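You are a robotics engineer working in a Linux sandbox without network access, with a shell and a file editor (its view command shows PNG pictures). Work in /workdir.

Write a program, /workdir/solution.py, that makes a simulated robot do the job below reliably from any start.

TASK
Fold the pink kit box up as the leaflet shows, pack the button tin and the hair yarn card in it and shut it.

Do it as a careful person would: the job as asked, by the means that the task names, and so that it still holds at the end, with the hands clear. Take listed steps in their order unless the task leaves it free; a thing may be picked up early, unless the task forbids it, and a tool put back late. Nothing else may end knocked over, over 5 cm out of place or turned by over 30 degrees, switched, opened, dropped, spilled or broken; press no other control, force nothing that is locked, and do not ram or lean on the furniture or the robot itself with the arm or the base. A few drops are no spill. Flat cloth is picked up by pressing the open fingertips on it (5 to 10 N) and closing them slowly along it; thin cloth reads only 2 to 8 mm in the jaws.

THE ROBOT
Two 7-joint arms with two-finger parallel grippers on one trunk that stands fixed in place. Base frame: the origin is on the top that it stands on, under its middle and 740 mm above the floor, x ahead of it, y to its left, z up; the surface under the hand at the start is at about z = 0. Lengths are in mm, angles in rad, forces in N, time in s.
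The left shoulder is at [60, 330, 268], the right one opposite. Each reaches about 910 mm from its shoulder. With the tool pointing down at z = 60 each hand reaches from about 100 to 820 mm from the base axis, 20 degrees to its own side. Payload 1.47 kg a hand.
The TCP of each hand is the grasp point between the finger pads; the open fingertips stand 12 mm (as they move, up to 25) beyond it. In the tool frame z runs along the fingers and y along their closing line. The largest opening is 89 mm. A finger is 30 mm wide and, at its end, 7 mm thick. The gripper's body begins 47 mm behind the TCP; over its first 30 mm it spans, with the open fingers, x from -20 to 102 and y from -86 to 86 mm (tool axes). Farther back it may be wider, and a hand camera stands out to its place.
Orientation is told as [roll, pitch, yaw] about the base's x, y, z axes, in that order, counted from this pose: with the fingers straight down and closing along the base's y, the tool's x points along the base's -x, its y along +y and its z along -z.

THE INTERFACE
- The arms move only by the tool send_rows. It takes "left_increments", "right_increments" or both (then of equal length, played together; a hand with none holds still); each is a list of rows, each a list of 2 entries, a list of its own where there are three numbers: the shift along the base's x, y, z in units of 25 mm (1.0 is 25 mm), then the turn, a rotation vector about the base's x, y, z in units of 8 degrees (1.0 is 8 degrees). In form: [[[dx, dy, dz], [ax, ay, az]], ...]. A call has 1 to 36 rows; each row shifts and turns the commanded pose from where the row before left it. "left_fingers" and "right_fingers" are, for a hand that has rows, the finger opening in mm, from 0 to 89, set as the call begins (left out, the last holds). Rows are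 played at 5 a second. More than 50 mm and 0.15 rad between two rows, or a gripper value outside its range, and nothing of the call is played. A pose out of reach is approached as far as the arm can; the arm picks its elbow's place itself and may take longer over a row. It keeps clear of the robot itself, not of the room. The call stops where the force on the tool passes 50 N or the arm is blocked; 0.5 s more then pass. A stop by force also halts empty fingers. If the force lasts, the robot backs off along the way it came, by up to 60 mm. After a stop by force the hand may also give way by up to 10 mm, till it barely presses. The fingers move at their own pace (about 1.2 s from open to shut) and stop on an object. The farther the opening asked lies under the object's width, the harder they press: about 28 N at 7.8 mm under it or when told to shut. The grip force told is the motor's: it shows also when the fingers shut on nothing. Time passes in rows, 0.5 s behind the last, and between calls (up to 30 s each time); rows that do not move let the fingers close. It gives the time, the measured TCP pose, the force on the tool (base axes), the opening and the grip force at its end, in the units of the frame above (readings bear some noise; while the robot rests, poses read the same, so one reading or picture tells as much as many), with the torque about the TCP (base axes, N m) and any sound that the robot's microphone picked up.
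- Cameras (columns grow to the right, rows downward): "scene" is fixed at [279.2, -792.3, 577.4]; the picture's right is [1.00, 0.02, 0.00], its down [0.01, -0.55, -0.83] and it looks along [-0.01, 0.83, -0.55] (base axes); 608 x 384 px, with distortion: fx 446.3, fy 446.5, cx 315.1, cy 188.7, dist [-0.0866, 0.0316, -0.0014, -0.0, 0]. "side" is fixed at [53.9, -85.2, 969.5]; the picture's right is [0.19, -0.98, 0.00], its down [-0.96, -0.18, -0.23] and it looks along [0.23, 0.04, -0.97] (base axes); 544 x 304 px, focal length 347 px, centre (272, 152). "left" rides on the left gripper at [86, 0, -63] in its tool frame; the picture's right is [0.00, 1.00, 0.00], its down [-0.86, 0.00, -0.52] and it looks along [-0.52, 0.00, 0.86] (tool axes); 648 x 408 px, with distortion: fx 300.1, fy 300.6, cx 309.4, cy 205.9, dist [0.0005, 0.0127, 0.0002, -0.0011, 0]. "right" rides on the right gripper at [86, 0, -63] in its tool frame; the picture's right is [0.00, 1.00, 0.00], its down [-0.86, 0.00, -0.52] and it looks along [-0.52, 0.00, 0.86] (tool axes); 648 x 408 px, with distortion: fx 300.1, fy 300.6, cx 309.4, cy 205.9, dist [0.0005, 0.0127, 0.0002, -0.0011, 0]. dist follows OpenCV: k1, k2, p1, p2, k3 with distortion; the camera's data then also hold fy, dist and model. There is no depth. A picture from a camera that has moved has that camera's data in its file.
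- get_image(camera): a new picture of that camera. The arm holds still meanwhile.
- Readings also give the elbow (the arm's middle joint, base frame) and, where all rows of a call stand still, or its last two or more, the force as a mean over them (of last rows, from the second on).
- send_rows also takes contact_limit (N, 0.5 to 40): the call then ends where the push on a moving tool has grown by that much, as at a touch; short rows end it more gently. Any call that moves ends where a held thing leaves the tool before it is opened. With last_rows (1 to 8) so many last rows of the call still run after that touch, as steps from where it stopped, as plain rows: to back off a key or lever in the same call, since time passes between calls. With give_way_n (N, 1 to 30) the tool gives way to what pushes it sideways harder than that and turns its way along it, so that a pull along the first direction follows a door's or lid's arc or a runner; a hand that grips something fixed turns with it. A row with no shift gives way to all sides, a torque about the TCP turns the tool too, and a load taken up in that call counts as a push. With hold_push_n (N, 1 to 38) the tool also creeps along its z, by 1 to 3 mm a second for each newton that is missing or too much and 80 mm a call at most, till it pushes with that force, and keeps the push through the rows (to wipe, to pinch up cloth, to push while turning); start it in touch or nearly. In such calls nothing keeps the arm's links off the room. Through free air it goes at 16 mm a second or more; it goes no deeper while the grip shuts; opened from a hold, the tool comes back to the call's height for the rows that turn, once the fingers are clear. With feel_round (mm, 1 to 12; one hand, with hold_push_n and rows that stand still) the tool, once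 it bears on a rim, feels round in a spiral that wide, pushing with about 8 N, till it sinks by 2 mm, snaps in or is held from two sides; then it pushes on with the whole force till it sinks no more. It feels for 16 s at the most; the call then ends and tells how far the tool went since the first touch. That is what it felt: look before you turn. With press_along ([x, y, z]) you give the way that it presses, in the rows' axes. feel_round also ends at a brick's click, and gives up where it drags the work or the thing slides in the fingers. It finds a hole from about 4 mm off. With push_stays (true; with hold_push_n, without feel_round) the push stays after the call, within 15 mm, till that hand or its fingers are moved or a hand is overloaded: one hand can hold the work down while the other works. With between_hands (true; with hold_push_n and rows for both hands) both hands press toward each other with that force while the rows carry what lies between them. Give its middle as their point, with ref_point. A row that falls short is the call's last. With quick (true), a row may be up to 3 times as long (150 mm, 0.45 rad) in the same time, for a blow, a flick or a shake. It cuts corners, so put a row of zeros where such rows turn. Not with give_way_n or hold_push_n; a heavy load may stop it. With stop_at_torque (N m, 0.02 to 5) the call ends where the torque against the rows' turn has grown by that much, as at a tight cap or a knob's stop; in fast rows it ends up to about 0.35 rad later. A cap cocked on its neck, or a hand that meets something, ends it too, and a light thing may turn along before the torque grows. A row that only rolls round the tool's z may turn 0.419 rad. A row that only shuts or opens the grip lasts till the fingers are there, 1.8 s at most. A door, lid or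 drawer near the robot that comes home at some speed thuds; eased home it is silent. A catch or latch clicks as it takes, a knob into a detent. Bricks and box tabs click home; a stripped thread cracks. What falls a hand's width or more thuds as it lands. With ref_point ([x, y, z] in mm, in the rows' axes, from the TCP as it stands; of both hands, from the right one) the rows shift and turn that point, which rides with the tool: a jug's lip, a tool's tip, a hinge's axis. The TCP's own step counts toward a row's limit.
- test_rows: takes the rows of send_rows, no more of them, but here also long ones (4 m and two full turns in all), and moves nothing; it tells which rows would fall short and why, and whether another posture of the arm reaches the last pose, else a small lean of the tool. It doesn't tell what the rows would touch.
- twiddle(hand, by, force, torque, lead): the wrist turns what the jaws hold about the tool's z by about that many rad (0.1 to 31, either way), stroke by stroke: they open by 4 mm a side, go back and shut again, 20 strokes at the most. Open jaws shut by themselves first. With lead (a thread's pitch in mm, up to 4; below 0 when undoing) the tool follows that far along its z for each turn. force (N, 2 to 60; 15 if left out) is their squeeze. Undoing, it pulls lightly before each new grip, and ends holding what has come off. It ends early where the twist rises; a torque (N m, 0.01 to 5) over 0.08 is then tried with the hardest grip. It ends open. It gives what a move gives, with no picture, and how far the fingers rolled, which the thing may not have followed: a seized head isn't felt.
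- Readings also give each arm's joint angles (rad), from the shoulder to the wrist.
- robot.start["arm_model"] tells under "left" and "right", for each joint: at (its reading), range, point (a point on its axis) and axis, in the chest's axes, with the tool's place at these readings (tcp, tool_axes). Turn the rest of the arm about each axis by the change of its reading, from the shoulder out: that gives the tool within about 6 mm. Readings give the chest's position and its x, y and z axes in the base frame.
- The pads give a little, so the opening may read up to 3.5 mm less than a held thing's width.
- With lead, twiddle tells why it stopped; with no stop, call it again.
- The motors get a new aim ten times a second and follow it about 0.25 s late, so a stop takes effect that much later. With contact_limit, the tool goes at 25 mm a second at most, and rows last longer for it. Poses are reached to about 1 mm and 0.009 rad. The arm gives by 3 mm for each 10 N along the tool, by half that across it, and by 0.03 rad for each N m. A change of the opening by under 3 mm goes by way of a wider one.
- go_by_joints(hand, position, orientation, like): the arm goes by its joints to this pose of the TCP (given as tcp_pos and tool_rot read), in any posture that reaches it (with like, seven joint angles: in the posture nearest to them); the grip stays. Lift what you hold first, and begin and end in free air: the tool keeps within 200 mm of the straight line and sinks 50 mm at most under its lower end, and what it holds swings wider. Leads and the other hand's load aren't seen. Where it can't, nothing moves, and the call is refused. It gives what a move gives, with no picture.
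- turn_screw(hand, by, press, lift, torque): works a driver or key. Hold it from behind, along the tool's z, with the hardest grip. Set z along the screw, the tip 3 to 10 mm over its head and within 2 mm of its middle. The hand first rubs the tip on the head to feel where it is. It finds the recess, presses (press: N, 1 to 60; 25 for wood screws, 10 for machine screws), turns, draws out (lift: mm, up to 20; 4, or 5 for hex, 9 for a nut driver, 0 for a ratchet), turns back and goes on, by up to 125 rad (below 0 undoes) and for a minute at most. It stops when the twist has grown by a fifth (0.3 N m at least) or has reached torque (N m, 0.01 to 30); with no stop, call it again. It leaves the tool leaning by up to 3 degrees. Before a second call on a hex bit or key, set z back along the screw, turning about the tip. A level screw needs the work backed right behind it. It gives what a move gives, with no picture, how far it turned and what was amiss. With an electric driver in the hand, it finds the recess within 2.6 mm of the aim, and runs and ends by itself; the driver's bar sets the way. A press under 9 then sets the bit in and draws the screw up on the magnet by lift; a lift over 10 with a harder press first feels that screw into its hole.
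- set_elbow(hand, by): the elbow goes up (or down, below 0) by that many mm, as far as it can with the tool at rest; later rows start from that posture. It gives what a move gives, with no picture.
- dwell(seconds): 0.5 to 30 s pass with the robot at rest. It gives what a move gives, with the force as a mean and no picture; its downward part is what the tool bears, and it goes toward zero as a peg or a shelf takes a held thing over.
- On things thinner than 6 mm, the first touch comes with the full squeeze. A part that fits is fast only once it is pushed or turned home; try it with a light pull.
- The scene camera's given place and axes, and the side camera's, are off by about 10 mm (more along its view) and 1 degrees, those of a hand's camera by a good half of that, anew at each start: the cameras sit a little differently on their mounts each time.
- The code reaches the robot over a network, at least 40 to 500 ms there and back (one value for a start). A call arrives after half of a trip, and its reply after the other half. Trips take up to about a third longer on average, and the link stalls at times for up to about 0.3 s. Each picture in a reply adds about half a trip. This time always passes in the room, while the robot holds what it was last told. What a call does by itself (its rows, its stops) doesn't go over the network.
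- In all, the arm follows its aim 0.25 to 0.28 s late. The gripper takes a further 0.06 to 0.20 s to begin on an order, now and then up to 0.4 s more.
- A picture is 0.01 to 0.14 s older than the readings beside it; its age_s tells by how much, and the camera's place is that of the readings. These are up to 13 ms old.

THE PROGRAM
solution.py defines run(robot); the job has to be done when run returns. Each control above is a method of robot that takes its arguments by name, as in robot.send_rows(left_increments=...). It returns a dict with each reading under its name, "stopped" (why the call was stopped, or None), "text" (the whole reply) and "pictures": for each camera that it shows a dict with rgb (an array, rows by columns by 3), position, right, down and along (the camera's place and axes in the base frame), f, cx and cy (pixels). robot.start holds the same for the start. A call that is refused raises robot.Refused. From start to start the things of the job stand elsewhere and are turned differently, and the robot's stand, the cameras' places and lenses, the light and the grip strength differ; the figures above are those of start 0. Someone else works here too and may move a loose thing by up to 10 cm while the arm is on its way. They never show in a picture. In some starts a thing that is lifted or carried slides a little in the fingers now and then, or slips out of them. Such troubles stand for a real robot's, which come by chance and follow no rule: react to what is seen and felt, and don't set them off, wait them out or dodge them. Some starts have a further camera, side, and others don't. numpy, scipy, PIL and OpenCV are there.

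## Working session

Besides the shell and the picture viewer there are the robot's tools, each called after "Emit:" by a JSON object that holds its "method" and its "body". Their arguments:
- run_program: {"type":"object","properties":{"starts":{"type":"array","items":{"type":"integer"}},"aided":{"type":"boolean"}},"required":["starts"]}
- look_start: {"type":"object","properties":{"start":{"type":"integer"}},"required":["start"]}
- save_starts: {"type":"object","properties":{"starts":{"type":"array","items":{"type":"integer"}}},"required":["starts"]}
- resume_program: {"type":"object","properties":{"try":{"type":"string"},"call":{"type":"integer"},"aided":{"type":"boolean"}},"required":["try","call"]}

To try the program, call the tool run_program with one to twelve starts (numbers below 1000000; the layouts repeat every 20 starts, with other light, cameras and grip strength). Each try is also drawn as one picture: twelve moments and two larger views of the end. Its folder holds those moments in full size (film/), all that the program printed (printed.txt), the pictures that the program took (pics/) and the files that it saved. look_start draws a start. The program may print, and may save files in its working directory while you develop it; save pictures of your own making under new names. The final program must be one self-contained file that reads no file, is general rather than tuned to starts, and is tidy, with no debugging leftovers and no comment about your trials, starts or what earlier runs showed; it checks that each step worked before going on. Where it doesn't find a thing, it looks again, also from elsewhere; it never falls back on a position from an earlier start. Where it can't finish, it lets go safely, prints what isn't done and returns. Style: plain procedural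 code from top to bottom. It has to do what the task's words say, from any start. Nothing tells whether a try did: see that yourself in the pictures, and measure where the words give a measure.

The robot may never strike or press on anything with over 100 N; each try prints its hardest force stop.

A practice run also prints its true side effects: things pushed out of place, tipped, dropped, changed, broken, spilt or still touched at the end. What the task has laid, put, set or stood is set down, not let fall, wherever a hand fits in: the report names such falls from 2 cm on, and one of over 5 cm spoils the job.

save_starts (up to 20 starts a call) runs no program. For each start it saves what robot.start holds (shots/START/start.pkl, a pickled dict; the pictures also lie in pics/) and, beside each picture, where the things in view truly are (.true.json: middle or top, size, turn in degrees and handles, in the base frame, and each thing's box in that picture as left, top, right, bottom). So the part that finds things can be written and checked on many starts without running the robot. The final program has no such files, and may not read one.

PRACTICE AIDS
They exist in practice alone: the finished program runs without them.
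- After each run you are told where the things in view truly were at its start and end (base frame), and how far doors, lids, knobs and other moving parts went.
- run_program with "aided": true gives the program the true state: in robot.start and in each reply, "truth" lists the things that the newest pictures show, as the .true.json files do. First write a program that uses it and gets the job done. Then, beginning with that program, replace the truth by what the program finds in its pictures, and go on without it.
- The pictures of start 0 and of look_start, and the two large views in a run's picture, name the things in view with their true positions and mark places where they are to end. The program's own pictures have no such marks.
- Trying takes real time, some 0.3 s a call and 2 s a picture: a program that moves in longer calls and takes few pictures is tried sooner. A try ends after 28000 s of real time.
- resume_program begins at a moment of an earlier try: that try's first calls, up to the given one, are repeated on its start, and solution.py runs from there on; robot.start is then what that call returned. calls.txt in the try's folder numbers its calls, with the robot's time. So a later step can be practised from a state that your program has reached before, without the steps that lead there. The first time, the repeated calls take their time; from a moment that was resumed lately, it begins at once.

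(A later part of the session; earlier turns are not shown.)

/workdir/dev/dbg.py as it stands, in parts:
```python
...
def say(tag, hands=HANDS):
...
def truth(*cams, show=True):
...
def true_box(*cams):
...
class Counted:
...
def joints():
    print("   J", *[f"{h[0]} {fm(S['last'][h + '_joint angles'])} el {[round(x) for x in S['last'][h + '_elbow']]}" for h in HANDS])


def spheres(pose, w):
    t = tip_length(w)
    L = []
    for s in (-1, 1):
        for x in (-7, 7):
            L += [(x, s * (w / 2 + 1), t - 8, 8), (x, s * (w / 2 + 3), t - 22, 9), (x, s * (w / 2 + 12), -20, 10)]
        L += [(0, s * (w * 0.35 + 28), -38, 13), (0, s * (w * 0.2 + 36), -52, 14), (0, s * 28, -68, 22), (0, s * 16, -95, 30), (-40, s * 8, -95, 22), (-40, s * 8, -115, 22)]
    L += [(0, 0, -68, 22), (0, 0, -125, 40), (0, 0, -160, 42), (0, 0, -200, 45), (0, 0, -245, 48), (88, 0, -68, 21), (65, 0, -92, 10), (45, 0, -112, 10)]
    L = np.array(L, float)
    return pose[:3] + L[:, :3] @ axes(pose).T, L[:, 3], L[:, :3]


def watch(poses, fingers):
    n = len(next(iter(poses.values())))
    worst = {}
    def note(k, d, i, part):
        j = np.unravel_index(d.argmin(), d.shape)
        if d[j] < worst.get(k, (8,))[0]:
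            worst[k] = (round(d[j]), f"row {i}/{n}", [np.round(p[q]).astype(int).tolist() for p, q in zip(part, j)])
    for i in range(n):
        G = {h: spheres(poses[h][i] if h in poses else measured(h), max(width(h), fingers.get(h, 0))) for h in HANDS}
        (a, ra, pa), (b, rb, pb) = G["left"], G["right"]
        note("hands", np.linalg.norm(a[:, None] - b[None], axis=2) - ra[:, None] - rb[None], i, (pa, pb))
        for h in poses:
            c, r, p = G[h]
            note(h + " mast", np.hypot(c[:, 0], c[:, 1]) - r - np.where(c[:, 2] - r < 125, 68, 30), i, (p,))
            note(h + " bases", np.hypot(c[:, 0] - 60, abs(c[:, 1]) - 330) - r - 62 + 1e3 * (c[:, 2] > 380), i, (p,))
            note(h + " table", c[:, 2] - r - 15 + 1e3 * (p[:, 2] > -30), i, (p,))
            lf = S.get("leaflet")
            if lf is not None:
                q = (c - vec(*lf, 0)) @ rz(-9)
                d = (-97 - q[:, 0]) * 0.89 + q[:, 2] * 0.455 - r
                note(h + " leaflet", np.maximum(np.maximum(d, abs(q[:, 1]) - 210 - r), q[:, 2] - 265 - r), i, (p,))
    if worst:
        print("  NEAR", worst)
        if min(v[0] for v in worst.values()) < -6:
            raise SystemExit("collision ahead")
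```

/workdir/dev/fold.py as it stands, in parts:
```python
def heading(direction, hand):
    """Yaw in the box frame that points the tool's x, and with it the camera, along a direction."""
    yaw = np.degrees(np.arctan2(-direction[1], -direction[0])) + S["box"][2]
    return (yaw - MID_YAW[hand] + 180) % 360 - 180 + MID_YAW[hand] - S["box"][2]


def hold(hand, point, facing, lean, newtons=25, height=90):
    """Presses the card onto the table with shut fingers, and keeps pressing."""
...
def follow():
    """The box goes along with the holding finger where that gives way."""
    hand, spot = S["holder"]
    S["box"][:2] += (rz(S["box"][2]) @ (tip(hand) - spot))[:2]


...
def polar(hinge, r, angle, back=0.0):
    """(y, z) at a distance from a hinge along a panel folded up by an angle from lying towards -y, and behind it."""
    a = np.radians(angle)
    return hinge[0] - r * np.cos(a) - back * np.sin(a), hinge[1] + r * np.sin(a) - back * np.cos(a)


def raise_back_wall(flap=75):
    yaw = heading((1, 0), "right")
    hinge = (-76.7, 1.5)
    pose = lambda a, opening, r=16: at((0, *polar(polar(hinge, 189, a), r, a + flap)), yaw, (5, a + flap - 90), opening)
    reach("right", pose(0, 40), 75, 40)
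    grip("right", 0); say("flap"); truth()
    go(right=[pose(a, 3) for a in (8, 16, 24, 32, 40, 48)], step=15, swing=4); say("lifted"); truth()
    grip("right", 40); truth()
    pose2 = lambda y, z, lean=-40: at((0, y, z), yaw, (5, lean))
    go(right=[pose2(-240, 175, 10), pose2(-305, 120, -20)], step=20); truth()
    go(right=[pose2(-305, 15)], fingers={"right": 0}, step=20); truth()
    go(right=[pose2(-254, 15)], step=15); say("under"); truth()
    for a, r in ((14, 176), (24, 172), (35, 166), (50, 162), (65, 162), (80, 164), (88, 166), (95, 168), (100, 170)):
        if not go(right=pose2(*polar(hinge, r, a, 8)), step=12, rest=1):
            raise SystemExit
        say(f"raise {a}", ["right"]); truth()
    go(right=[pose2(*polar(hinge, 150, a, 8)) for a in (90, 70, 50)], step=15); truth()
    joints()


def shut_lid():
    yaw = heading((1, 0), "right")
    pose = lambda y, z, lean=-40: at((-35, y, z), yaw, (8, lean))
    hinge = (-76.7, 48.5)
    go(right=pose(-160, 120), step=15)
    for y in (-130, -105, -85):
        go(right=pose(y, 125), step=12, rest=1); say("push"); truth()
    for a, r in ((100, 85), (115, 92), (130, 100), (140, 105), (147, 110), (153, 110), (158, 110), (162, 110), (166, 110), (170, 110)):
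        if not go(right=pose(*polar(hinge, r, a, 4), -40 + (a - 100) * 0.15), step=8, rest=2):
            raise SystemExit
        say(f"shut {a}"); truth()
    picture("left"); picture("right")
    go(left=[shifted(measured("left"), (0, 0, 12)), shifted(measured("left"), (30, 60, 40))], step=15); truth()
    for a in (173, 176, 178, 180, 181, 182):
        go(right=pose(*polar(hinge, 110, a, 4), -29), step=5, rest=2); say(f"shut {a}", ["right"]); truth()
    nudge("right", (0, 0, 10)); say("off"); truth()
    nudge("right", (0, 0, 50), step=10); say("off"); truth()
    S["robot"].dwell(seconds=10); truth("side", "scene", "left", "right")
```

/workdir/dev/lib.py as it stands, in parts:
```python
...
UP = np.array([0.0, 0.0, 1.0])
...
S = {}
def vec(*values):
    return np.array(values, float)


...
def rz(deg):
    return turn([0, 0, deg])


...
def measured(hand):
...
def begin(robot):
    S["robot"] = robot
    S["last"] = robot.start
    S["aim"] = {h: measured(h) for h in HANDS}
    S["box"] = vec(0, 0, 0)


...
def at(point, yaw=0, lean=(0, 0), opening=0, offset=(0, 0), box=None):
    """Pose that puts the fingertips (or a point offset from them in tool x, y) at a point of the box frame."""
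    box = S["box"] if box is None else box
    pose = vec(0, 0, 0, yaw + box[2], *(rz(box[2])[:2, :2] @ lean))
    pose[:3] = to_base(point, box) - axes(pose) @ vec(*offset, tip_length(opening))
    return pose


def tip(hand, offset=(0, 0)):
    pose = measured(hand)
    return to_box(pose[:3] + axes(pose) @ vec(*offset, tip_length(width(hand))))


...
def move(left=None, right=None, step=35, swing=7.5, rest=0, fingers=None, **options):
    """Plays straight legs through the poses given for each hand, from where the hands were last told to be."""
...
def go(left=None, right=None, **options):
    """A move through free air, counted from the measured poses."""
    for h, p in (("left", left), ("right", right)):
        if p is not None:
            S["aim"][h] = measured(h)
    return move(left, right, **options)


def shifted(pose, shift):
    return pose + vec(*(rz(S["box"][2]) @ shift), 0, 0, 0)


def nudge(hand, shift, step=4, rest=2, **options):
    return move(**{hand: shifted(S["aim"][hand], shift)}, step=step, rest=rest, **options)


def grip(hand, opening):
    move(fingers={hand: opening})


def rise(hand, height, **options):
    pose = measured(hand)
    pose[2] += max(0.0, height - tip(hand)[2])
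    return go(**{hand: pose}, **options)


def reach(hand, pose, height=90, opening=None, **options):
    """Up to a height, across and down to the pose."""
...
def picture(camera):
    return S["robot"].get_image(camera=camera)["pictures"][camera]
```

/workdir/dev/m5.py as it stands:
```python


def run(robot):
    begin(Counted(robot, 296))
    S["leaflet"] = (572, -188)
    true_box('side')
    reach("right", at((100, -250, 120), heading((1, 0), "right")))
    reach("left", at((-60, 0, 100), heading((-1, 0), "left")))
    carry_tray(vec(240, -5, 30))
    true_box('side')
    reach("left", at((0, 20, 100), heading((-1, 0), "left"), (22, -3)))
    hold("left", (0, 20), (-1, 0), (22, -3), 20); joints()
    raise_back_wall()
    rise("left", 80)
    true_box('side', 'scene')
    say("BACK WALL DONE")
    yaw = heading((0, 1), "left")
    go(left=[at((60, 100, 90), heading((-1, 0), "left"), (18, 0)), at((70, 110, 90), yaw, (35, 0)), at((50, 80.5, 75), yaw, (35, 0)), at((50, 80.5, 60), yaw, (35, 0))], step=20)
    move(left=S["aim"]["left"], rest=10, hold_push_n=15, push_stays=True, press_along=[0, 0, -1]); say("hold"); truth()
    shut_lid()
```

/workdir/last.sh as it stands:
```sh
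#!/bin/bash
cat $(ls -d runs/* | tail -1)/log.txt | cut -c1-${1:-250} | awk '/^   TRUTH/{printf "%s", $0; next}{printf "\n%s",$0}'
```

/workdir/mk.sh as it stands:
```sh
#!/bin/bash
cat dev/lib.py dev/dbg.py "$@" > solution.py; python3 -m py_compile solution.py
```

```bash
cd /workdir && python3 - <<'E'
s=open('dev/dbg.py').read()
old=s[s.index('            lf = S.get("leaflet")'):s.index('    if worst:')]
new='''            for name, lf in S.get("leaflets", {}).items():
                q = (c - vec(*lf, 0)) @ rz(-9)
                d = (-97 - q[:, 0]) * 0.89 + q[:, 2] * 0.455 - r
                note(h + " " + name, np.maximum(np.maximum(d, abs(q[:, 1]) - 210 - r), q[:, 2] - 265 - r), i, (p,))
'''
s=s.replace(old,new)
s=s.replace('(0, 0, -245, 48),','(0, 0, -245, 50),')
s+='''

WORST = {"kit1": (572, -188), "kit2": (607, -152), "kit3": (643, -252), "bead1": (316, -721), "bead2": (351, -685), "bead3": (422, -685)}
'''
open('dev/dbg.py','w').write(s)
s=open('dev/fold.py').read()
i=s.index('def raise_back_wall')
s=s[:i]+'''def raise_back_wall(flap=75):
    yaw = heading((1, 0), "right")
    hinge = (-76.7, 1.5)
    pose = lambda a, opening, r=16: at((-15, *polar(polar(hinge, 190.5, a), r, a + flap)), yaw, (-5, a + flap - 90), opening)
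    reach("right", pose(0, 40), 75, 40)
    grip("right", 0); say("flap"); truth()
    go(right=[pose(a, 3) for a in range(6, 55, 6)], step=15, swing=4); say("lifted"); truth()
    go(right=[pose(a, 3) for a in range(48, 23, -6)], step=15, swing=4); say("back"); truth()
    grip("right", 40); truth()
    yaw2 = heading((0, 1), "right")
    pose2 = lambda y, z, lean=-30: at((0, y, z), yaw2, (0, lean), offset=(15, 0))
    go(right=[pose(24, 40, 70), pose2(-275, 140, -10)], step=20); truth()
    go(right=[pose2(-275, 20)], fingers={"right": 0}, step=20); truth()
    go(right=[pose2(-250, 20)], step=15); say("under"); truth()
    for a, r in ((14, 172), (24, 168), (35, 164), (50, 160), (65, 160), (80, 162), (88, 164), (95, 166), (100, 168)):
        go(right=pose2(*polar(hinge, r, a, 1.5)), step=12, rest=1)
        say(f"raise {a}", ["right"]); truth()
    go(right=[pose2(*polar(hinge, 160, a, 8)) for a in (90, 70, 50)], step=10); truth()
    joints()


def shut_lid():
    yaw = heading((0, 1), "right")
    pose = lambda y, z, lean=-35: at((-15, y, z), yaw, (5, lean), offset=(15, 0))
    hinge = (-76.7, 48.5)
    go(right=pose(-160, 100), step=15)
    for y in (-130, -105, -85, -70):
        go(right=pose(y, 100), step=12, rest=1); say("push"); truth()
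    for a, r in ((108, 70), (120, 85), (130, 95), (140, 105), (147, 110), (153, 110), (158, 110), (162, 110), (166, 110), (170, 110)):
        lean = min(-35 + (a - 108) * 0.7, 0)
        go(right=pose(*polar(hinge, r, a, 1.5), lean), step=8, rest=2)
        say(f"shut {a}"); truth()
    picture("left"); picture("right")
    go(left=[shifted(measured("left"), (0, 0, 12)), shifted(measured("left"), (30, 60, 40))], step=15); truth()
    for a in (173, 176, 178, 180, 181, 182):
        go(right=pose(*polar(hinge, 110, a, 1.5), 0), step=5, rest=2); say(f"shut {a}", ["right"]); truth()
    nudge("right", (0, 0, 10)); say("off"); truth()
    nudge("right", (0, 0, 50), step=10); say("off"); truth()
    S["robot"].dwell(seconds=10); truth("side", "scene", "left", "right")
'''
open('dev/fold.py','w').write(s)
s=open('dev/m5.py').read()
s=s.replace('S["leaflet"] = (572, -188)','S["leaflets"] = WORST')
open('dev/m5.py','w').write(s)
E
./mk.sh dev/fold.py dev/m5.py
```

```text
(no output)
```

```bash
cd /workdir && sed -i 's/pose(-160, 100), step=15/pose(-165, 110), step=15/; s/pose(y, 100), step=12/pose(y, 110), step=12/; s/((108, 70), (120, 85)/((108, 72), (120, 85)/' dev/fold.py && ./mk.sh dev/fold.py dev/m5.py
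```

```text
(no output)
```

Emit:
{"method": "resume_program", "body": {"try": "026_start7", "call": 296, "aided": true}}

```text
start 7: the program ran to its end; ended at 700 s after 54 calls; force stops 1, the hardest at 65 N; side effects: kit box roll is still touched; kit box lid is still touched; kit box flap is still touched; picture: runs/032_start7/film.png
truly, at the start (base frame, mm): pink kit box middle [283.0, -113.0, 2.0], turned 166.0 degrees; button tin middle [521.0, 6.0, 10.0], turned 100.0 degrees; pink kit box inside top [283.0, -114.0, 3.0], turned 166.0 degrees; hair yarn card middle [473.0, -210.0, 10.0], turned -64.0 degrees; kit box leaflet middle [678.0, -223.0, 133.0], turned -99.0 degrees; pink kit box inner wall middle [322.0, 36.0, 2.0], turned to 0.0 degrees (shut 90.0, open 0.0); pink kit box wall top middle [315.0, 11.0, 2.0], turned to -0.0 degrees (shut 90.0, open 0.0); pink kit box left lid wing middle [321.0, -327.0, 2.0], turned to 0.0 degrees (shut 90.0, open 0.0); pink kit box left front ear middle [406.0, -38.0, 2.0], turned to -0.0 degrees (shut 90.0, open 0.0); thumb nut middle [440.0, 184.0, 8.0], turned -99.0 degrees; pink kit box front wall middle [308.0, -15.0, 2.0], turned to -0.0 degrees (shut 90.0, open 0.0); thread guide ring middle [315.0, 189.0, 6.0], turned -99.0 degrees; pink kit box left back ear middle [355.0, -234.0, 2.0], turned to 0.0 degrees (shut 90.0, open 0.0); thick mast rod middle [445.0, 275.0, 54.0], turned -99.0 degrees; spool pin middle [390.0, 283.0, 40.0], turned -99.0 degrees; white mast rod middle [499.0, 266.0, 53.0], turned -99.0 degrees
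truly, at the end (base frame, mm): pink kit box middle [219.0, 57.0, 2.0], turned -164.0 degrees; button tin middle [521.0, 6.0, 10.0], turned 100.0 degrees; hair yarn card middle [473.0, -210.0, 10.0], turned -64.0 degrees; pink kit box lid middle [227.0, 27.0, 104.0], turned to 38.3 degrees (shut 90.0, open 0.0); pink kit box wall top middle [199.0, 128.0, 49.0], turned to 85.3 degrees (shut 90.0, open 0.0); pink kit box inner wall middle [200.0, 124.0, 26.0], turned to 93.8 degrees (shut 90.0, open 0.0); pink kit box front wall middle [198.0, 131.0, 25.0], turned to 89.4 degrees (shut 90.0, open 0.0); pink kit box lid flap middle [210.0, 88.0, 156.0], turned to 63.0 degrees (shut 90.0, open 0.0); pink kit box right lid wing middle [153.0, 23.0, 95.0], turned to 86.4 degrees (shut 90.0, open 0.0); pink kit box left side middle [293.0, 77.0, 25.0], turned to 90.1 degrees (shut 90.0, open 0.0); pink kit box left lid wing middle [298.0, 62.0, 96.0], turned to 70.8 degrees (shut 90.0, open 0.0); thread guide ring middle [315.0, 189.0, 6.0], turned -99.0 degrees; pink kit box back wall middle [239.0, -17.0, 25.0], turned to 90.5 degrees (shut 90.0, open 0.0); pink kit box right back ear middle [190.0, -27.0, 25.0], turned to 90.0 degrees (shut 90.0, open 0.0); pink kit box left back ear middle [287.0, 0.0, 25.0], turned to 90.0 degrees (shut 90.0, open 0.0); pink kit box right side middle [145.0, 36.0, 25.0], turned to 90.0 degrees (shut 90.0, open 0.0)
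truly, parts that move: pink kit box inner wall turns from 90 (shut) to 0 (open) degrees: 0 at the start, 0 to 96.4 on the way, 93.8 at the end; pink kit box wall top turns from 90 (shut) to 0 (open) degrees: -0 at the start, -0 to 85.4 on the way, 85.3 at the end; pink kit box left lid wing turns from 90 (shut) to 0 (open) degrees: 0 at the start, 0 to 86.6 on the way, 70.8 at the end; pink kit box left front ear turns from 90 (shut) to 0 (open) degrees: -0 at the start, -0 to -0 on the way, -0 at the end; pink kit box front wall turns from 90 (shut) to 0 (open) degrees: -0 at the start, -0 to 90.6 on the way, 89.4 at the end; pink kit box left back ear turns from 90 (shut) to 0 (open) degrees: 0 at the start, 0 to 114.4 on the way, 90 at the end; pink kit box right lid wing turns from 90 (shut) to 0 (open) degrees: 86.6 at the start, 86.4 to 86.6 on the way, 86.4 at the end; pink kit box lid flap turns from 90 (shut) to 0 (open) degrees: 75.6 at the start, 61.1 to 89.1 on the way, 63 at the end
```

```bash
cd /workdir && ./last.sh 220
```

```text
   TRUTH [274.0, 16.0, 2.0] 180.0 0 fw=89.4 iw=94.6 lbe=85.1 llw=86.6 ls=90.3 lf=75.6 rbe=86.4 rlw=86.6 rs=90.2 wt=84.5
   BOX 273.8 15.6 -0.3
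[302] gripped | l -0.2 74.7 19.4 e -0.0 1.4 0.9 F 0.1 0.2 0.2 w9.7 g27.5 | r 100.6 -249.4 119.0 e 0.6 0.5 -1.0 F 0.0 0.2 0.1     TRUTH [273.0, 17.0, 2.0] 180.0 0 iw=96.1
[303] moved | l -68.6 42.6 19.9 e 2.1 0.0 -0.2 F -1.0 -0.1 -0.5 w9.7 g27.9 | r 100.5 -249.4 119.0 e 0.6 0.5 -1.0 F -0.8 -0.2 -0.3     TRUTH [242.0, -5.0, 2.0] -150.0 0 wt=82.8
   BOX 242.0 -5.0 30.0
[310] hold | l 0.3 21.4 7.9 e 0.3 1.3 -4.1 F -0.9 5.0 18.4  
   J l 0.0 0.2 0.8 2.5 0.4 0.6 -2.1 el [155, 286, 545] r 1.2 -0.6 -0.9 2.6 -0.6 1.0 0.7 el [55, -475, 528]
[313] flap | l 0.4 21.2 7.9 e 0.3 1.1 -4.1 F -0.8 4.9 19.4 | r -15.4 -270.5 15.0 e -0.4 0.7 -1.3 F 0.3 1.3 0.2 w3.1 g24.4     TRUTH lf=74.7
[314] lifted | l 1.0 18.0 8.1 e 0.9 -1.9 -3.9 F -2.9 0.8 20.2 | r -15.1 -178.8 168.5 e -0.1 -0.2 0.5 F -0.9 2.2 -5.6 w3.1 g25.2     TRUTH [244.0, -8.0, 2.0] -150.0 0 bw=48.4 lbe=87.0 lid=9.2 lf=70.7
[315] back | l 1.4 17.8 8.0 e 1.3 -2.1 -4.0 F -0.5 1.5 19.3 | r -14.3 -249.4 97.0 e 0.7 -1.0 2.2 F -1.4 -2.0 1.3 w3.1 g25.1     TRUTH [245.0, -7.0, 1.0] -150.0 0 bw=23.6 lbe=85.5 lid=2.4 lf=73.4   TRUTH bw=16.8 lid=-0.1   TRUTH    TRUTH 
[319] under | l 1.5 17.8 8.0 e 1.4 -2.1 -4.0 F -0.2 1.3 19.0 | r -0.1 -263.4 13.7 e -0.2 -0.4 1.2 F 0.3 -0.3 1.1 POSTURE r 1.6 -1.3 -1.7 2.5 -1.0 1.1 -1.4 z340     TRUTH 
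[320] raise 14 | r 0.8 -256.8 33.0 e 0.8 0.2 -1.1 F 0.1 0.6 -0.4 POSTURE r 1.6 -1.3 -1.7 2.5 -0.9 1.1 -1.4 z342     TRUTH bw=20.1
[321] raise 24 | r -0.7 -244.0 61.4 e -0.8 -0.4 0.3 F -0.3 0.2 0.1 POSTURE r 1.6 -1.3 -1.6 2.5 -0.9 1.2 -1.3 z350     TRUTH bw=27.6 lid=2.8
[322] raise 35 | r 0.5 -224.7 86.9 e 0.7 0.2 0.1 F 0.7 -1.1 -1.0 POSTURE r 1.6 -1.3 -1.5 2.5 -0.8 1.2 -1.3 z360     TRUTH [245.0, -7.0, 2.0] -150.0 0 bw=35.4 lid=5.7
[323] raise 50 | r -0.3 -193.9 115.1 e -0.5 -0.2 -0.5 F -0.8 -0.7 -0.8 POSTURE r 1.6 -1.3 -1.4 2.6 -0.8 1.2 -1.2 z362     TRUTH bw=45.7 lbe=86.8 lid=9.0
[324] raise 65 | r 0.4 -158.5 139.7 e 0.4 0.2 1.3 F 0.6 -0.8 -0.1 POSTURE r 1.7 -1.2 -1.3 2.6 -0.7 1.2 -1.1 z375     TRUTH bw=59.4 lbe=87.8 lid=9.9 rbe=87.8
[325] raise 80 | r -1.0 -118.9 152.3 e -0.8 0.4 -1.0 F 0.1 0.0 0.3 POSTURE r 1.7 -1.2 -1.2 2.6 -0.7 1.1 -1.0 z385     TRUTH bw=74.7 lbe=88.7 rbe=88.7
[326] raise 88 | r -0.2 -97.2 157.6 e -0.3 -0.2 -0.2 F 0.1 -0.3 -0.1 POSTURE r 1.8 -1.2 -1.2 2.6 -0.7 1.1 -1.0 z394     TRUTH bw=82.8 lid=8.8
[327] raise 95 | r 0.7 -78.9 159.5 e 0.5 -2.2 0.0 F -1.1 -6.4 -1.5 POSTURE r 1.8 -1.2 -1.2 2.6 -0.7 1.0 -0.9 z394     TRUTH bw=90.3 lbe=89.8 llw=83.7 lid=7.0 rbe=89.8
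[328] raise 100 | r 0.5 -64.5 159.2 e 0.5 -2.3 -0.4 F -3.7 -21.6 1.4 POSTURE r 1.9 -1.2 -1.2 2.6 -0.7 1.0 -0.9 z404     TRUTH [244.0, -5.0, 2.0] -152.0 0 llw=71.0 lid=12.1 lf=68.4   TRUTH [229.0, 26.0, 2.0] -154.0 0 bw=40.4 lbe=86.3 lid=0.5 rbe=86.8
   J l -0.0 0.2 0.9 2.6 0.5 0.6 -2.2 el [149, 290, 550] r 1.6 -1.3 -1.4 2.6 -0.8 1.2 -1.2 el [122, -605, 366]   TRUTH 
   BOX 229.0 26.0 26.0
[332] BACK WALL DONE | l 0.0 -13.2 78.9 e 0.3 -0.1 -1.1 F 0.0 -0.4 -0.8 | r 12.0 -230.9 111.8 e 0.1 0.8 0.4 F -0.5 0.7 -0.8 POSTURE r 1.6 -1.3 -1.4 2.6 -0.8 1.2 -1.2 z366  
[335] hold | l 49.5 77.8 51.3 e -0.2 -2.5 -8.9 F -2.1 1.1 11.6 | r 12.0 -230.9 111.8 e 0.1 0.8 0.4 F -0.0 0.0 -0.1 POSTURE r 1.6 -1.3 -1.4 2.6 -0.8 1.2 -1.2 z363     TRUTH [229.0, 27.0, 2.0] -154.0 0 fw=90.5
[337] push | l 49.8 77.7 51.2 e 0.0 -2.7 -9.0 F -2.0 1.1 16.5 | r -13.7 -143.7 102.3 e 1.4 -1.3 1.0 F -2.5 -5.1 6.2 POSTURE r 1.7 -1.2 -1.4 2.7 -0.8 1.0 -1.0 z371     TRUTH bw=69.1 lbe=88.3 lid=-8.6 lf=81.7 rbe=88.3
[338] push | l 51.9 80.1 51.1 e 2.0 -0.4 -9.0 F 1.7 6.9 16.4 | r -13.6 -121.5 105.2 e 1.3 -4.0 4.0 F -5.0 -15.5 15.8 POSTURE r 1.8 -1.2 -1.4 2.7 -0.8 0.9 -0.9 z376     TRUTH [229.0, 30.0, 2.0] -155.0 0 bw=91.2 lbe=105.8 lid=-29.9 lf=89.1 rbe=105.9 wt=83.9
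[339] push | l 52.9 81.1 51.3 e 3.0 0.4 -8.8 F 3.4 7.5 14.4 | r -13.0 -97.7 106.1 e 2.1 -0.7 4.5 F -4.9 -15.9 25.1 POSTURE r 1.8 -1.2 -1.4 2.7 -0.8 0.9 -0.9 z377     TRUTH [226.0, 48.0, 1.0] -157.0 0 lbe=114.4 lid=-26.1 lf=79.0 rbe=114.5
[340] push | l 52.5 79.0 51.6 e 2.6 -1.6 -8.5 F 1.6 2.4 14.3 | r -22.8 -76.9 91.4 e -6.2 5.6 -10.1 F 0.7 -1.3 -0.6 POSTURE r 1.9 -1.2 -1.5 2.7 -0.8 0.8 -0.8 z385     TRUTH [226.0, 47.0, 2.0] -157.0 0 bw=87.9 iw=95.3 lbe=89.4 lid=-5.3 lf=76.1 rbe=89.4 wt=85.2
[341] shut 108 | l 52.5 78.9 51.6 e 2.5 -1.7 -8.5 F 2.0 2.5 13.9 | r -15.1 -68.3 109.3 e 0.3 -0.3 0.4 F 0.1 -0.9 0.4 POSTURE r 1.9 -1.2 -1.4 2.7 -0.8 0.8 -0.8 z389     TRUTH bw=90.4 lid=-0.3
[342] shut 120 | l 52.3 78.9 51.6 e 2.4 -1.7 -8.5 F 2.1 2.2 13.9 | r -14.8 -47.7 116.2 e 0.4 1.3 0.1 F -0.2 -0.8 0.1 POSTURE r 2.1 -1.0 -1.3 2.7 -0.8 0.8 -0.7 z426     TRUTH lid=15.9
[343] shut 130 | l 52.3 79.1 51.6 e 2.4 -1.5 -8.5 F 2.0 2.8 14.1 | r -15.7 -31.2 116.9 e -0.4 -0.4 -0.4 F -0.0 -1.5 0.2     TRUTH [225.0, 47.0, 2.0] -157.0 0 lbe=90.1 lid=27.3 rbe=90.1
[344] shut 140 | l 52.5 80.0 51.4 e 2.6 -0.3 -8.7 F 2.5 6.8 15.0 | r -16.9 -14.7 114.9 e -1.5 -2.6 1.0 F -7.0 -10.8 7.2     TRUTH [222.0, 49.0, 2.0] -159.0 0 lid=36.4 lf=72.9
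[345] shut 147 | l 56.9 84.5 51.7 e 7.0 4.8 -8.4 F 12.5 22.1 15.6 | r -17.1 -3.9 113.8 e -1.9 -3.8 6.1 F -16.9 -29.9 26.5     TRUTH [220.0, 55.0, 1.0] -163.0 0 fw=89.7 lbe=94.7 lid=38.1 lf=65.8 rbe=94.8
[346] CUT | r -17.4 -2.6 114.2 e -0.1 1.8 0.5 F -1.1 -1.0 1.5 stopped in row 2 (right hand): the force on the tool passed its limit  ['stops so far: 1, the hardest at 65 N']   TRUTH [219.0, 57.0, 2.0] -164.0 0 iw=93.8 lbe=90.0 lf=63.0 rbe=90.0
```

```bash
cd /workdir && python3 - <<'E'
s=open('dev/fold.py').read()
s=s.replace('''    go(right=[pose2(-275, 20)], fingers={"right": 0}, step=20); truth()
''','''    joints(); S["last"] = S["robot"].set_elbow(hand="right", by=200); say("elbow"); joints()
    follow()
    go(right=[pose2(-275, 20)], fingers={"right": 0}, step=20); truth()
''')
s=s.replace('(88, 164), (95, 166), (100, 168)):','(88, 164), (96, 166)):')
s=s.replace('for a in (90, 70, 50)], step=10)','for a in (80, 65, 50, 35, 25)], step=10)')
i=s.index('def shut_lid')
s=s[:i]+'''def hold_front(newtons=22):
    yaw = heading((0, 1), "left")
    reach("left", at((50, 80.5, 60), yaw, (35, 0)), 80, 0)
    move(left=S["aim"]["left"], rest=10, hold_push_n=newtons, push_stays=True, press_along=[0, 0, -1]); say("hold"); truth(); joints()
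    S["holder"] = "left", tip("left")


def shut_lid():
    yaw = heading((0, 1), "right")
    pose = lambda y, z, lean=-30: at((-15, y, z), yaw, (5, lean), offset=(15, 0))
    for a in (35, 50, 65, 80, 90, 96):
        go(right=pose(*polar((-76.7, 1.5), 160, a, 1.5)), step=12, rest=1); say(f"raise {a}"); truth()
    hinge = (-76.7, 48.5)
    for a, r in ((108, 113), (120, 113), (130, 113), (140, 113), (147, 113), (153, 113), (158, 113), (162, 113), (166, 113), (170, 113)):
        lean = min(-30 + (a - 108) * 0.6, 0)
        follow()
        go(right=pose(*polar(hinge, r, a, 1.5), lean), step=8, rest=2)
        say(f"shut {a}"); truth()
    picture("left"); picture("right")
    go(left=[shifted(measured("left"), (0, 0, 12)), shifted(measured("left"), (30, 60, 40))], step=15); truth()
    for a in (173, 176, 178, 180, 181, 182):
        go(right=pose(*polar(hinge, 113, a, 1.5), 0), step=5, rest=2); say(f"shut {a}", ["right"]); truth()
    nudge("right", (0, 0, 10)); say("off"); truth()
    nudge("right", (0, 0, 50), step=10); say("off"); truth()
    S["robot"].dwell(seconds=10); truth("side", "scene", "left", "right")
'''
open('dev/fold.py','w').write(s)
open('dev/m5.py','w').write('''

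def run(robot):
    begin(Counted(robot, 307))
    S["leaflets"] = WORST
    true_box('side')
    hold_front()
    raise_back_wall()
    rise("left", 80)
    true_box('side', 'scene')
    say("BACK WALL DONE")
    hold_front()
    shut_lid()
''')
E
sed -n 300,312p runs/032_start7/calls.txt; ./mk.sh dev/fold.py dev/m5.py
```

```text
300 586.5 s send_rows
301 593.0 s send_rows
302 595.0 s send_rows
303 597.7 s send_rows
304 599.6 s send_rows
305 601.0 s send_rows
306 601.5 s get_image
307 608.3 s send_rows
308 609.5 s send_rows
309 611.5 s send_rows
310 614.7 s send_rows
311 615.9 s send_rows
312 618.4 s send_rows
```

Emit:
{"method": "resume_program", "body": {"try": "032_start7", "call": 307, "aided": true}}

```text
start 7: the program ran to its end; ended at 739 s after 61 calls; force stops 0; side effects: none; picture: runs/033_start7/film.png
truly, at the start (base frame, mm): pink kit box middle [283.0, -113.0, 2.0], turned 166.0 degrees; button tin middle [521.0, 6.0, 10.0], turned 100.0 degrees; pink kit box inside top [283.0, -114.0, 3.0], turned 166.0 degrees; hair yarn card middle [473.0, -210.0, 10.0], turned -64.0 degrees; kit box leaflet middle [678.0, -223.0, 133.0], turned -99.0 degrees; pink kit box inner wall middle [322.0, 36.0, 2.0], turned to 0.0 degrees (shut 90.0, open 0.0); pink kit box wall top middle [315.0, 11.0, 2.0], turned to -0.0 degrees (shut 90.0, open 0.0); pink kit box left lid wing middle [321.0, -327.0, 2.0], turned to 0.0 degrees (shut 90.0, open 0.0); pink kit box left front ear middle [406.0, -38.0, 2.0], turned to -0.0 degrees (shut 90.0, open 0.0); thumb nut middle [440.0, 184.0, 8.0], turned -99.0 degrees; pink kit box front wall middle [308.0, -15.0, 2.0], turned to -0.0 degrees (shut 90.0, open 0.0); thread guide ring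 middle [315.0, 189.0, 6.0], turned -99.0 degrees; pink kit box left back ear middle [355.0, -234.0, 2.0], turned to 0.0 degrees (shut 90.0, open 0.0); thick mast rod middle [445.0, 275.0, 54.0], turned -99.0 degrees; spool pin middle [390.0, 283.0, 40.0], turned -99.0 degrees; white mast rod middle [499.0, 266.0, 53.0], turned -99.0 degrees
truly, at the end (base frame, mm): pink kit box middle [241.0, -8.0, 2.0], turned -156.0 degrees; button tin middle [521.0, 6.0, 10.0], turned 100.0 degrees; hair yarn card middle [473.0, -210.0, 10.0], turned -64.0 degrees; pink kit box lid middle [244.0, -14.0, 50.0], turned to 91.5 degrees (shut 90.0, open 0.0); pink kit box wall top middle [211.0, 60.0, 49.0], turned to 88.7 degrees (shut 90.0, open 0.0); pink kit box lid flap middle [207.0, 68.0, 55.0], turned to -9.9 degrees (shut 90.0, open 0.0); pink kit box right lid wing middle [176.0, -41.0, 32.0], turned to 87.8 degrees (shut 90.0, open 0.0); pink kit box front wall middle [210.0, 63.0, 25.0], turned to 89.4 degrees (shut 90.0, open 0.0); thread guide ring middle [315.0, 189.0, 6.0], turned -99.0 degrees; pink kit box right side middle [171.0, -39.0, 25.0], turned to 90.2 degrees (shut 90.0, open 0.0); pink kit box left lid wing middle [309.0, 18.0, 32.0], turned to 87.8 degrees (shut 90.0, open 0.0); pink kit box left side middle [311.0, 23.0, 25.0], turned to 90.2 degrees (shut 90.0, open 0.0); pink kit box back wall middle [272.0, -79.0, 25.0], turned to 87.2 degrees (shut 90.0, open 0.0); spool pin middle [301.0, 297.0, 40.0], turned -99.0 degrees; pin block middle [400.0, 282.0, 10.0], turned -99.0 degrees; thumb nut middle [440.0, 184.0, 8.0], turned -99.0 degrees
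truly, parts that move: pink kit box inner wall turns from 90 (shut) to 0 (open) degrees: 0 at the start, 0 to 96.3 on the way, 90.5 at the end; pink kit box wall top turns from 90 (shut) to 0 (open) degrees: -0 at the start, -0 to 90.2 on the way, 88.7 at the end; pink kit box left lid wing turns from 90 (shut) to 0 (open) degrees: 0 at the start, 0 to 88 on the way, 87.8 at the end; pink kit box left front ear turns from 90 (shut) to 0 (open) degrees: -0 at the start, -0 to -0 on the way, -0 at the end; pink kit box front wall turns from 90 (shut) to 0 (open) degrees: -0 at the start, -0 to 90.5 on the way, 89.4 at the end; pink kit box left back ear turns from 90 (shut) to 0 (open) degrees: 0 at the start, 0 to 90 on the way, 89.4 at the end; pink kit box right lid wing turns from 90 (shut) to 0 (open) degrees: 86.6 at the start, 86.4 to 88 on the way, 87.8 at the end; pink kit box lid flap turns from 90 (shut) to 0 (open) degrees: 75.6 at the start, -68.1 to 75.6 on the way, -9.9 at the end
```

```bash
cd /workdir && ./last.sh 220
```

```text
   TRUTH [242.0, -5.0, 2.0] -150.0 0 fw=89.4 iw=96.3 lbe=85.1 llw=86.6 ls=90.3 lf=75.6 rbe=86.4 rlw=86.4 rs=90.2 wt=82.8
   BOX 241.9 -5.1 30.1
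[312] hold | l 47.8 80.8 50.9 e -2.0 0.3 -9.3 F -2.6 6.3 18.9 | r -1.5 -264.3 119.4 e 0.1 0.1 0.1 F 0.0 0.2 -0.1     TRUTH fw=90.5 iw=92.5 wt=88.0
   J l -0.9 -0.0 1.4 2.6 0.7 1.0 2.1 el [103, 300, 560] r 1.2 -0.6 -0.9 2.6 -0.6 1.0 0.7 el [59, -474, 529]
[315] flap | l 48.1 80.3 51.0 e -1.7 -0.2 -9.2 F -2.7 5.4 20.7 | r -14.8 -271.1 17.7 e 0.1 0.3 1.4 F -0.3 -0.5 -0.1 w3.4 g24.9     TRUTH [243.0, -5.0, 2.0] -150.0 0 
[316] lifted | l 48.5 79.0 51.0 e -1.3 -1.4 -9.2 F -2.6 4.1 22.5 | r -15.8 -178.4 167.7 e -0.7 0.1 -0.3 F -1.9 -1.5 0.4 w3.4 g24.8     TRUTH [243.0, -6.0, 2.0] -151.0 0 bw=44.2 lbe=86.7 lid=13.0 lf=71.3
[317] back | l 48.7 78.8 51.0 e -1.1 -1.6 -9.2 F -2.2 5.2 22.1 | r -14.2 -248.9 95.2 e 0.7 -0.7 0.4 F -1.2 -1.7 0.8 w3.4 g24.5     TRUTH [244.0, -6.0, 2.0] -150.0 0 bw=21.7 lbe=85.5 lid=3.1 lf=74.3   TRUTH bw=14.3 lid=-0.3   TRUTH 
   J l -0.9 0.0 1.4 2.6 0.7 1.0 2.1 el [104, 305, 563] r 1.5 -1.1 -1.2 2.5 -0.9 1.3 -1.2 el [97, -588, 414]
[320] elbow | l 49.1 78.4 50.9 e -0.7 -2.0 -9.3 F -1.6 2.9 21.1 | r 0.1 -289.9 135.9 e 0.1 -0.1 -1.9 F 0.8 -0.0 -0.4 w40.0 g0.0  ['right hand out of reach, approached as far as the arm can: row 1']
   J l -0.9 0.0 1.4 2.6 0.7 1.0 2.1 el [104, 305, 563] r 0.5 -0.3 -0.4 2.6 0.0 1.0 -2.0 el [28, -378, 564]   TRUTH 
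[322] under | l 47.9 80.6 50.8 e -0.6 -2.1 -9.3 F -1.9 1.5 21.0 | r 0.6 -262.6 12.1 e 0.6 0.5 -0.3 F -0.5 -0.5 0.0     TRUTH 
[323] raise 14 | r -0.7 -257.5 34.2 e -0.7 -0.6 0.0 F -0.1 -0.1 -0.2     TRUTH bw=18.5 lid=0.6
[324] raise 24 | r -0.5 -243.6 61.3 e -0.5 0.2 0.3 F -0.8 -1.0 -0.8     TRUTH bw=26.1 lid=3.4
[325] raise 35 | r 0.7 -223.7 85.7 e 0.6 1.1 -1.1 F 0.1 -1.3 0.1     TRUTH bw=33.6 lid=6.6
[326] raise 50 | r 0.3 -194.7 116.4 e 0.2 -1.1 0.8 F 0.5 -0.9 0.2     TRUTH bw=43.4 lbe=86.6 lid=10.1
[327] raise 65 | r -1.0 -158.3 138.0 e -1.0 0.5 -0.4 F -0.6 -0.4 -0.3     TRUTH bw=57.0 lbe=87.6
[328] raise 80 | r -0.2 -119.4 153.3 e -0.1 -0.0 0.1 F 0.7 -0.3 0.3     TRUTH bw=72.3 lbe=88.5
[329] raise 88 | r -0.0 -97.1 158.3 e -0.0 -0.4 0.4 F 0.7 -1.3 -0.1     TRUTH bw=80.6 rbe=89.0
[330] raise 96 | r 0.6 -74.0 158.2 e 0.3 -0.1 -1.0 F -0.1 -1.3 0.1     TRUTH [244.0, -6.0, 2.0] -151.0 0 bw=89.3 lbe=89.5 lid=9.2   TRUTH bw=37.5 lbe=86.0 lid=0.3
   J l -0.9 0.0 1.4 2.6 0.7 1.0 2.1 el [104, 300, 562] r 0.6 -0.0 -0.5 2.6 0.6 0.9 -2.5 el [111, -327, 560]   TRUTH [244.0, -5.0, 2.0] -150.0 0 bw=36.5 fw=89.4 wt=86.6
   BOX 244.0 -5.0 30.0
[334] BACK WALL DONE | l 45.8 83.3 74.6 e -2.0 4.3 -5.3 F -0.6 -0.5 0.2 | r -0.3 -238.9 56.7 e -0.1 0.6 2.3 F 0.2 -0.4 0.2  
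[336] hold | l 50.6 78.1 50.8 e 0.8 -2.3 -9.4 F -1.5 5.2 18.4 | r -0.4 -238.9 56.7 e -0.1 0.6 2.3 F -0.0 -0.2 0.0     TRUTH [245.0, -6.0, 2.0] -150.0 0 fw=90.5 iw=91.4 wt=89.1
   J l -0.9 0.1 1.5 2.6 0.6 0.9 2.2 el [123, 325, 559] r 0.6 -0.0 -0.5 2.6 0.6 0.9 -2.5 el [109, -324, 561]
[337] raise 35 | l 50.6 78.0 50.6 e 0.8 -2.4 -9.6 F -1.1 4.1 23.3 | r -15.4 -221.9 85.3 e -0.1 -0.4 0.6 F 0.3 0.2 -0.3     TRUTH bw=39.3
[338] raise 50 | l 50.7 77.8 50.6 e 1.0 -2.6 -9.6 F -2.2 4.2 22.2 | r -14.9 -193.2 115.3 e 0.4 0.6 -0.2 F -0.1 0.3 -0.1     TRUTH bw=50.8 lbe=87.2 lid=1.4
[339] raise 65 | l 50.8 77.7 50.6 e 1.0 -2.8 -9.6 F -2.3 4.4 22.1 | r -15.7 -159.1 137.0 e -0.2 -0.4 -1.4 F -0.9 -0.3 0.1     TRUTH [245.0, -6.0, 2.0] -151.0 0 bw=62.9 lbe=88.0 lid=2.9
[340] raise 80 | l 50.8 77.5 50.6 e 1.0 -2.9 -9.6 F -1.7 4.2 21.2 | r -15.9 -118.1 151.8 e -0.6 0.8 0.5 F -0.4 -0.5 -0.8     TRUTH bw=77.2 lbe=88.8 lid=4.8
[341] raise 90 | l 50.8 77.5 50.8 e 1.0 -2.9 -9.4 F -0.6 3.6 21.4 | r -15.6 -92.1 153.7 e -0.3 -0.9 -0.3 F -0.0 -0.1 0.9     TRUTH bw=85.7 lid=6.2
[342] raise 96 | l 50.9 77.4 50.9 e 1.1 -3.0 -9.3 F -1.3 3.8 21.7 | r -16.0 -74.6 153.4 e -0.5 -0.2 0.1 F 0.1 -0.2 -0.6     TRUTH bw=90.5 lbe=90.0 lid=8.3 rbe=90.0
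[343] shut 108 | l 50.6 78.0 50.9 e 1.2 -3.1 -9.3 F -1.3 3.9 21.3 | r -14.2 -56.7 149.4 e 0.9 -0.4 0.6 F 0.5 -1.5 0.3     TRUTH lid=17.2
[344] shut 120 | l 50.6 78.0 50.9 e 1.2 -3.2 -9.3 F -1.1 3.6 21.2 | r -15.1 -33.9 140.9 e 0.3 1.3 -0.5 F -0.1 -1.0 0.0     TRUTH lid=30.1
[345] shut 130 | l 50.7 78.1 50.9 e 1.3 -3.3 -9.3 F -1.1 3.0 20.8 | r -15.1 -19.9 131.2 e 0.1 -0.3 -0.4 F 0.3 -0.6 0.3     TRUTH lid=39.4
[346] shut 140 | l 50.6 78.0 50.9 e 1.3 -3.4 -9.3 F -1.4 2.8 21.2 | r -14.4 -5.6 120.3 e 0.7 0.1 0.8 F 0.2 -0.5 0.2     TRUTH llw=87.8 lid=49.2 rlw=87.7
[347] shut 147 | l 50.6 78.1 50.9 e 1.3 -3.4 -9.3 F -1.2 2.6 21.0 | r -15.0 2.6 110.5 e 0.1 0.3 0.9 F 0.2 -0.7 0.8     TRUTH lid=56.1
[348] shut 153 | l 50.5 78.0 50.9 e 1.3 -3.5 -9.3 F -1.5 2.7 20.5 | r -14.7 8.0 98.9 e 0.3 -0.3 -1.5 F 0.2 -0.3 0.6     TRUTH lid=63.0
[349] shut 158 | l 50.7 78.7 50.9 e 1.5 -2.8 -9.4 F -0.1 4.7 20.2 | r -14.5 9.9 96.6 e 0.7 -2.6 4.4 F -2.9 -8.3 9.9     TRUTH fw=89.5 lid=64.5 lf=69.2
[350] shut 162 | l 51.1 78.4 50.6 e 2.4 -2.4 -9.9 F 1.7 6.7 21.3 | r -14.6 13.6 87.1 e 0.3 -1.7 2.3 F -3.9 -13.2 17.3     TRUTH iw=90.8 lid=69.8 lf=41.7 wt=89.7
[351] shut 166 | l 51.1 77.9 50.6 e 2.7 -2.7 -9.8 F 2.1 5.4 21.5 | r -14.7 18.5 75.1 e 0.2 0.9 -2.2 F -0.3 -8.8 10.7     TRUTH [244.0, -6.0, 2.0] -151.0 0 lid=76.4 lf=-35.8
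[352] shut 170 | l 50.7 78.3 50.5 e 2.7 -2.6 -9.8 F 1.7 7.9 23.6 | r -15.1 19.3 70.2 e -0.0 -0.0 0.6 F -4.9 -10.2 17.7     TRUTH bw=89.6 lid=79.8 lf=-64.8   TRUTH [240.0, -8.0, 2.0] -156.0 0 bw=88.7 lid=83.7 lf=-9.8 wt=88.7
[356] shut 173 | r -15.0 21.2 64.6 e 0.0 1.1 0.9 F -0.3 -0.0 0.8     TRUTH 
[357] shut 176 | r -14.6 20.9 56.8 e 0.2 -0.0 -1.0 F -0.1 -0.1 0.4     TRUTH bw=89.4 lid=87.3
[358] shut 178 | r -16.0 21.4 53.8 e -0.8 0.1 -0.1 F 0.2 -0.1 0.3     TRUTH lid=88.6
[359] shut 180 | r -14.3 22.0 51.7 e 0.5 0.7 1.7 F -0.5 -0.4 3.6     TRUTH [241.0, -7.0, 2.0] -156.0 0 lid=89.2
[360] shut 181 | r -14.4 21.8 50.7 e 0.5 0.4 2.7 F -2.3 0.3 9.4     TRUTH lid=89.9 lf=-23.2
[361] shut 182 | r -14.0 20.1 46.8 e 1.1 -0.9 0.8 F -2.5 -1.5 13.2     TRUTH bw=87.4 lid=94.5 lf=-56.3
[362] off | l 78.6 140.5 85.6 e -2.5 2.0 -4.6 F 0.0 -0.3 -0.2 | r -15.2 19.3 51.2 e -0.0 -1.9 -4.8 F 0.8 -0.1 1.8     TRUTH [241.0, -8.0, 2.0] -156.0 0 lid=92.2 lf=-15.5
[363] off | l 78.6 140.5 85.6 e -2.5 2.0 -4.6 F -0.1 0.2 -0.1 | r -15.2 19.7 101.9 e -0.0 -1.4 -4.1 F -0.2 -0.1 0.1     TRUTH lid=91.5 lf=-9.9   TRUTH 
```

```bash
cd /workdir
cat > dev/m6.py <<'E'


def run(robot):
    begin(Counted(robot, 307))
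    S["leaflets"] = {"kit": (678, -223)}
    true_box('side')
    hold("left", (0, -165), (-1, 0), (15, 18), 25); joints()
    hinge, out = vec(0, -266.7, 1.5), vec(0, -1, 0)
    yaw = heading(out, "right")
    pose = lambda r, z, lean=0: at(hinge + out * r + UP * (z - 1.5), yaw, out[:2] * lean, offset=(-15, 0))
    reach("right", pose(25, 30), opening=0); joints()
    r = 30
    for top, wait in ((160, 0), (170, 0), (176, 0), (181, 0), (181, 10)):
        path = [pose(r * np.cos(a) + 1.5 * np.sin(a), 1.5 + r * np.sin(a) - 1.5 * np.cos(a), -np.interp(np.degrees(a), [90, 150], [0, -10])) for a in np.radians([90, 115, 135, 150, top - 6, top])]
        go(right=path, step=8, rest=2); say(f"over {top}", ["right"]); truth()
        if wait:
            S["robot"].dwell(seconds=wait)
        go(right=path[::-1] + [pose(15, 30)], step=8); truth("side")
E
./mk.sh dev/fold.py dev/m6.py
```

```text
(no output)
```

Emit:
{"method": "resume_program", "body": {"try": "032_start7", "call": 307, "aided": true}}

```text
start 7: the program ran to its end; ended at 648 s after 19 calls; force stops 1, the hardest at 50 N; side effects: kit box lid is still touched; kit box flap is still touched; picture: runs/034_start7/film.png
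truly, at the start (base frame, mm): pink kit box middle [283.0, -113.0, 2.0], turned 166.0 degrees; button tin middle [521.0, 6.0, 10.0], turned 100.0 degrees; pink kit box inside top [283.0, -114.0, 3.0], turned 166.0 degrees; hair yarn card middle [473.0, -210.0, 10.0], turned -64.0 degrees; kit box leaflet middle [678.0, -223.0, 133.0], turned -99.0 degrees; pink kit box inner wall middle [322.0, 36.0, 2.0], turned to 0.0 degrees (shut 90.0, open 0.0); pink kit box wall top middle [315.0, 11.0, 2.0], turned to -0.0 degrees (shut 90.0, open 0.0); pink kit box left lid wing middle [321.0, -327.0, 2.0], turned to 0.0 degrees (shut 90.0, open 0.0); pink kit box left front ear middle [406.0, -38.0, 2.0], turned to -0.0 degrees (shut 90.0, open 0.0); thumb nut middle [440.0, 184.0, 8.0], turned -99.0 degrees; pink kit box front wall middle [308.0, -15.0, 2.0], turned to -0.0 degrees (shut 90.0, open 0.0); thread guide ring middle [315.0, 189.0, 6.0], turned -99.0 degrees; pink kit box left back ear middle [355.0, -234.0, 2.0], turned to 0.0 degrees (shut 90.0, open 0.0); thick mast rod middle [445.0, 275.0, 54.0], turned -99.0 degrees; spool pin middle [390.0, 283.0, 40.0], turned -99.0 degrees; white mast rod middle [499.0, 266.0, 53.0], turned -99.0 degrees
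truly, at the end (base frame, mm): pink kit box middle [244.0, -7.0, 2.0], turned -150.0 degrees; button tin middle [521.0, 6.0, 10.0], turned 100.0 degrees; pink kit box inside top [244.0, -8.0, 3.0], turned -150.0 degrees; hair yarn card middle [473.0, -210.0, 10.0], turned -64.0 degrees; pink kit box lid flap middle [367.0, -222.0, 5.0], turned to 170.4 degrees (shut 90.0, open 0.0); pink kit box lid middle [341.0, -176.0, 1.0], turned to 0.0 degrees (shut 90.0, open 0.0); pink kit box back wall middle [294.0, -94.0, 2.0], turned to -0.1 degrees (shut 90.0, open 0.0); pink kit box left lid wing middle [406.0, -142.0, 19.0], turned to 86.6 degrees (shut 90.0, open 0.0); pink kit box left back ear middle [325.0, -47.0, 25.0], turned to 85.1 degrees (shut 90.0, open 0.0); pink kit box right lid wing middle [279.0, -215.0, 19.0], turned to 86.4 degrees (shut 90.0, open 0.0); pink kit box right back ear middle [238.0, -97.0, 25.0], turned to 86.4 degrees (shut 90.0, open 0.0); pink kit box left side middle [310.0, 31.0, 25.0], turned to 90.2 degrees (shut 90.0, open 0.0); pink kit box right side middle [177.0, -45.0, 25.0], turned to 90.2 degrees (shut 90.0, open 0.0); pink kit box inner wall middle [209.0, 53.0, 26.0], turned to 96.3 degrees (shut 90.0, open 0.0); pink kit box wall top middle [207.0, 57.0, 49.0], turned to 82.7 degrees (shut 90.0, open 0.0); pink kit box front wall middle [205.0, 60.0, 25.0], turned to 89.4 degrees (shut 90.0, open 0.0)
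truly, parts that move: pink kit box inner wall turns from 90 (shut) to 0 (open) degrees: 0 at the start, 0 to 96.3 on the way, 96.3 at the end; pink kit box wall top turns from 90 (shut) to 0 (open) degrees: -0 at the start, -0 to 82.8 on the way, 82.7 at the end; pink kit box left lid wing turns from 90 (shut) to 0 (open) degrees: 0 at the start, 0 to 86.6 on the way, 86.6 at the end; pink kit box left front ear turns from 90 (shut) to 0 (open) degrees: -0 at the start, -0 to 89.6 on the way, 89.6 at the end; pink kit box front wall turns from 90 (shut) to 0 (open) degrees: -0 at the start, -0 to 89.4 on the way, 89.4 at the end; pink kit box left back ear turns from 90 (shut) to 0 (open) degrees: 0 at the start, 0 to 85.1 on the way, 85.1 at the end; pink kit box left side turns from 90 (shut) to 0 (open) degrees: 90.3 at the start, 90.2 to 90.3 on the way, 90.2 at the end; pink kit box lid flap turns from 90 (shut) to 0 (open) degrees: 75.6 at the start, 75.6 to 171.6 on the way, 170.4 at the end
```

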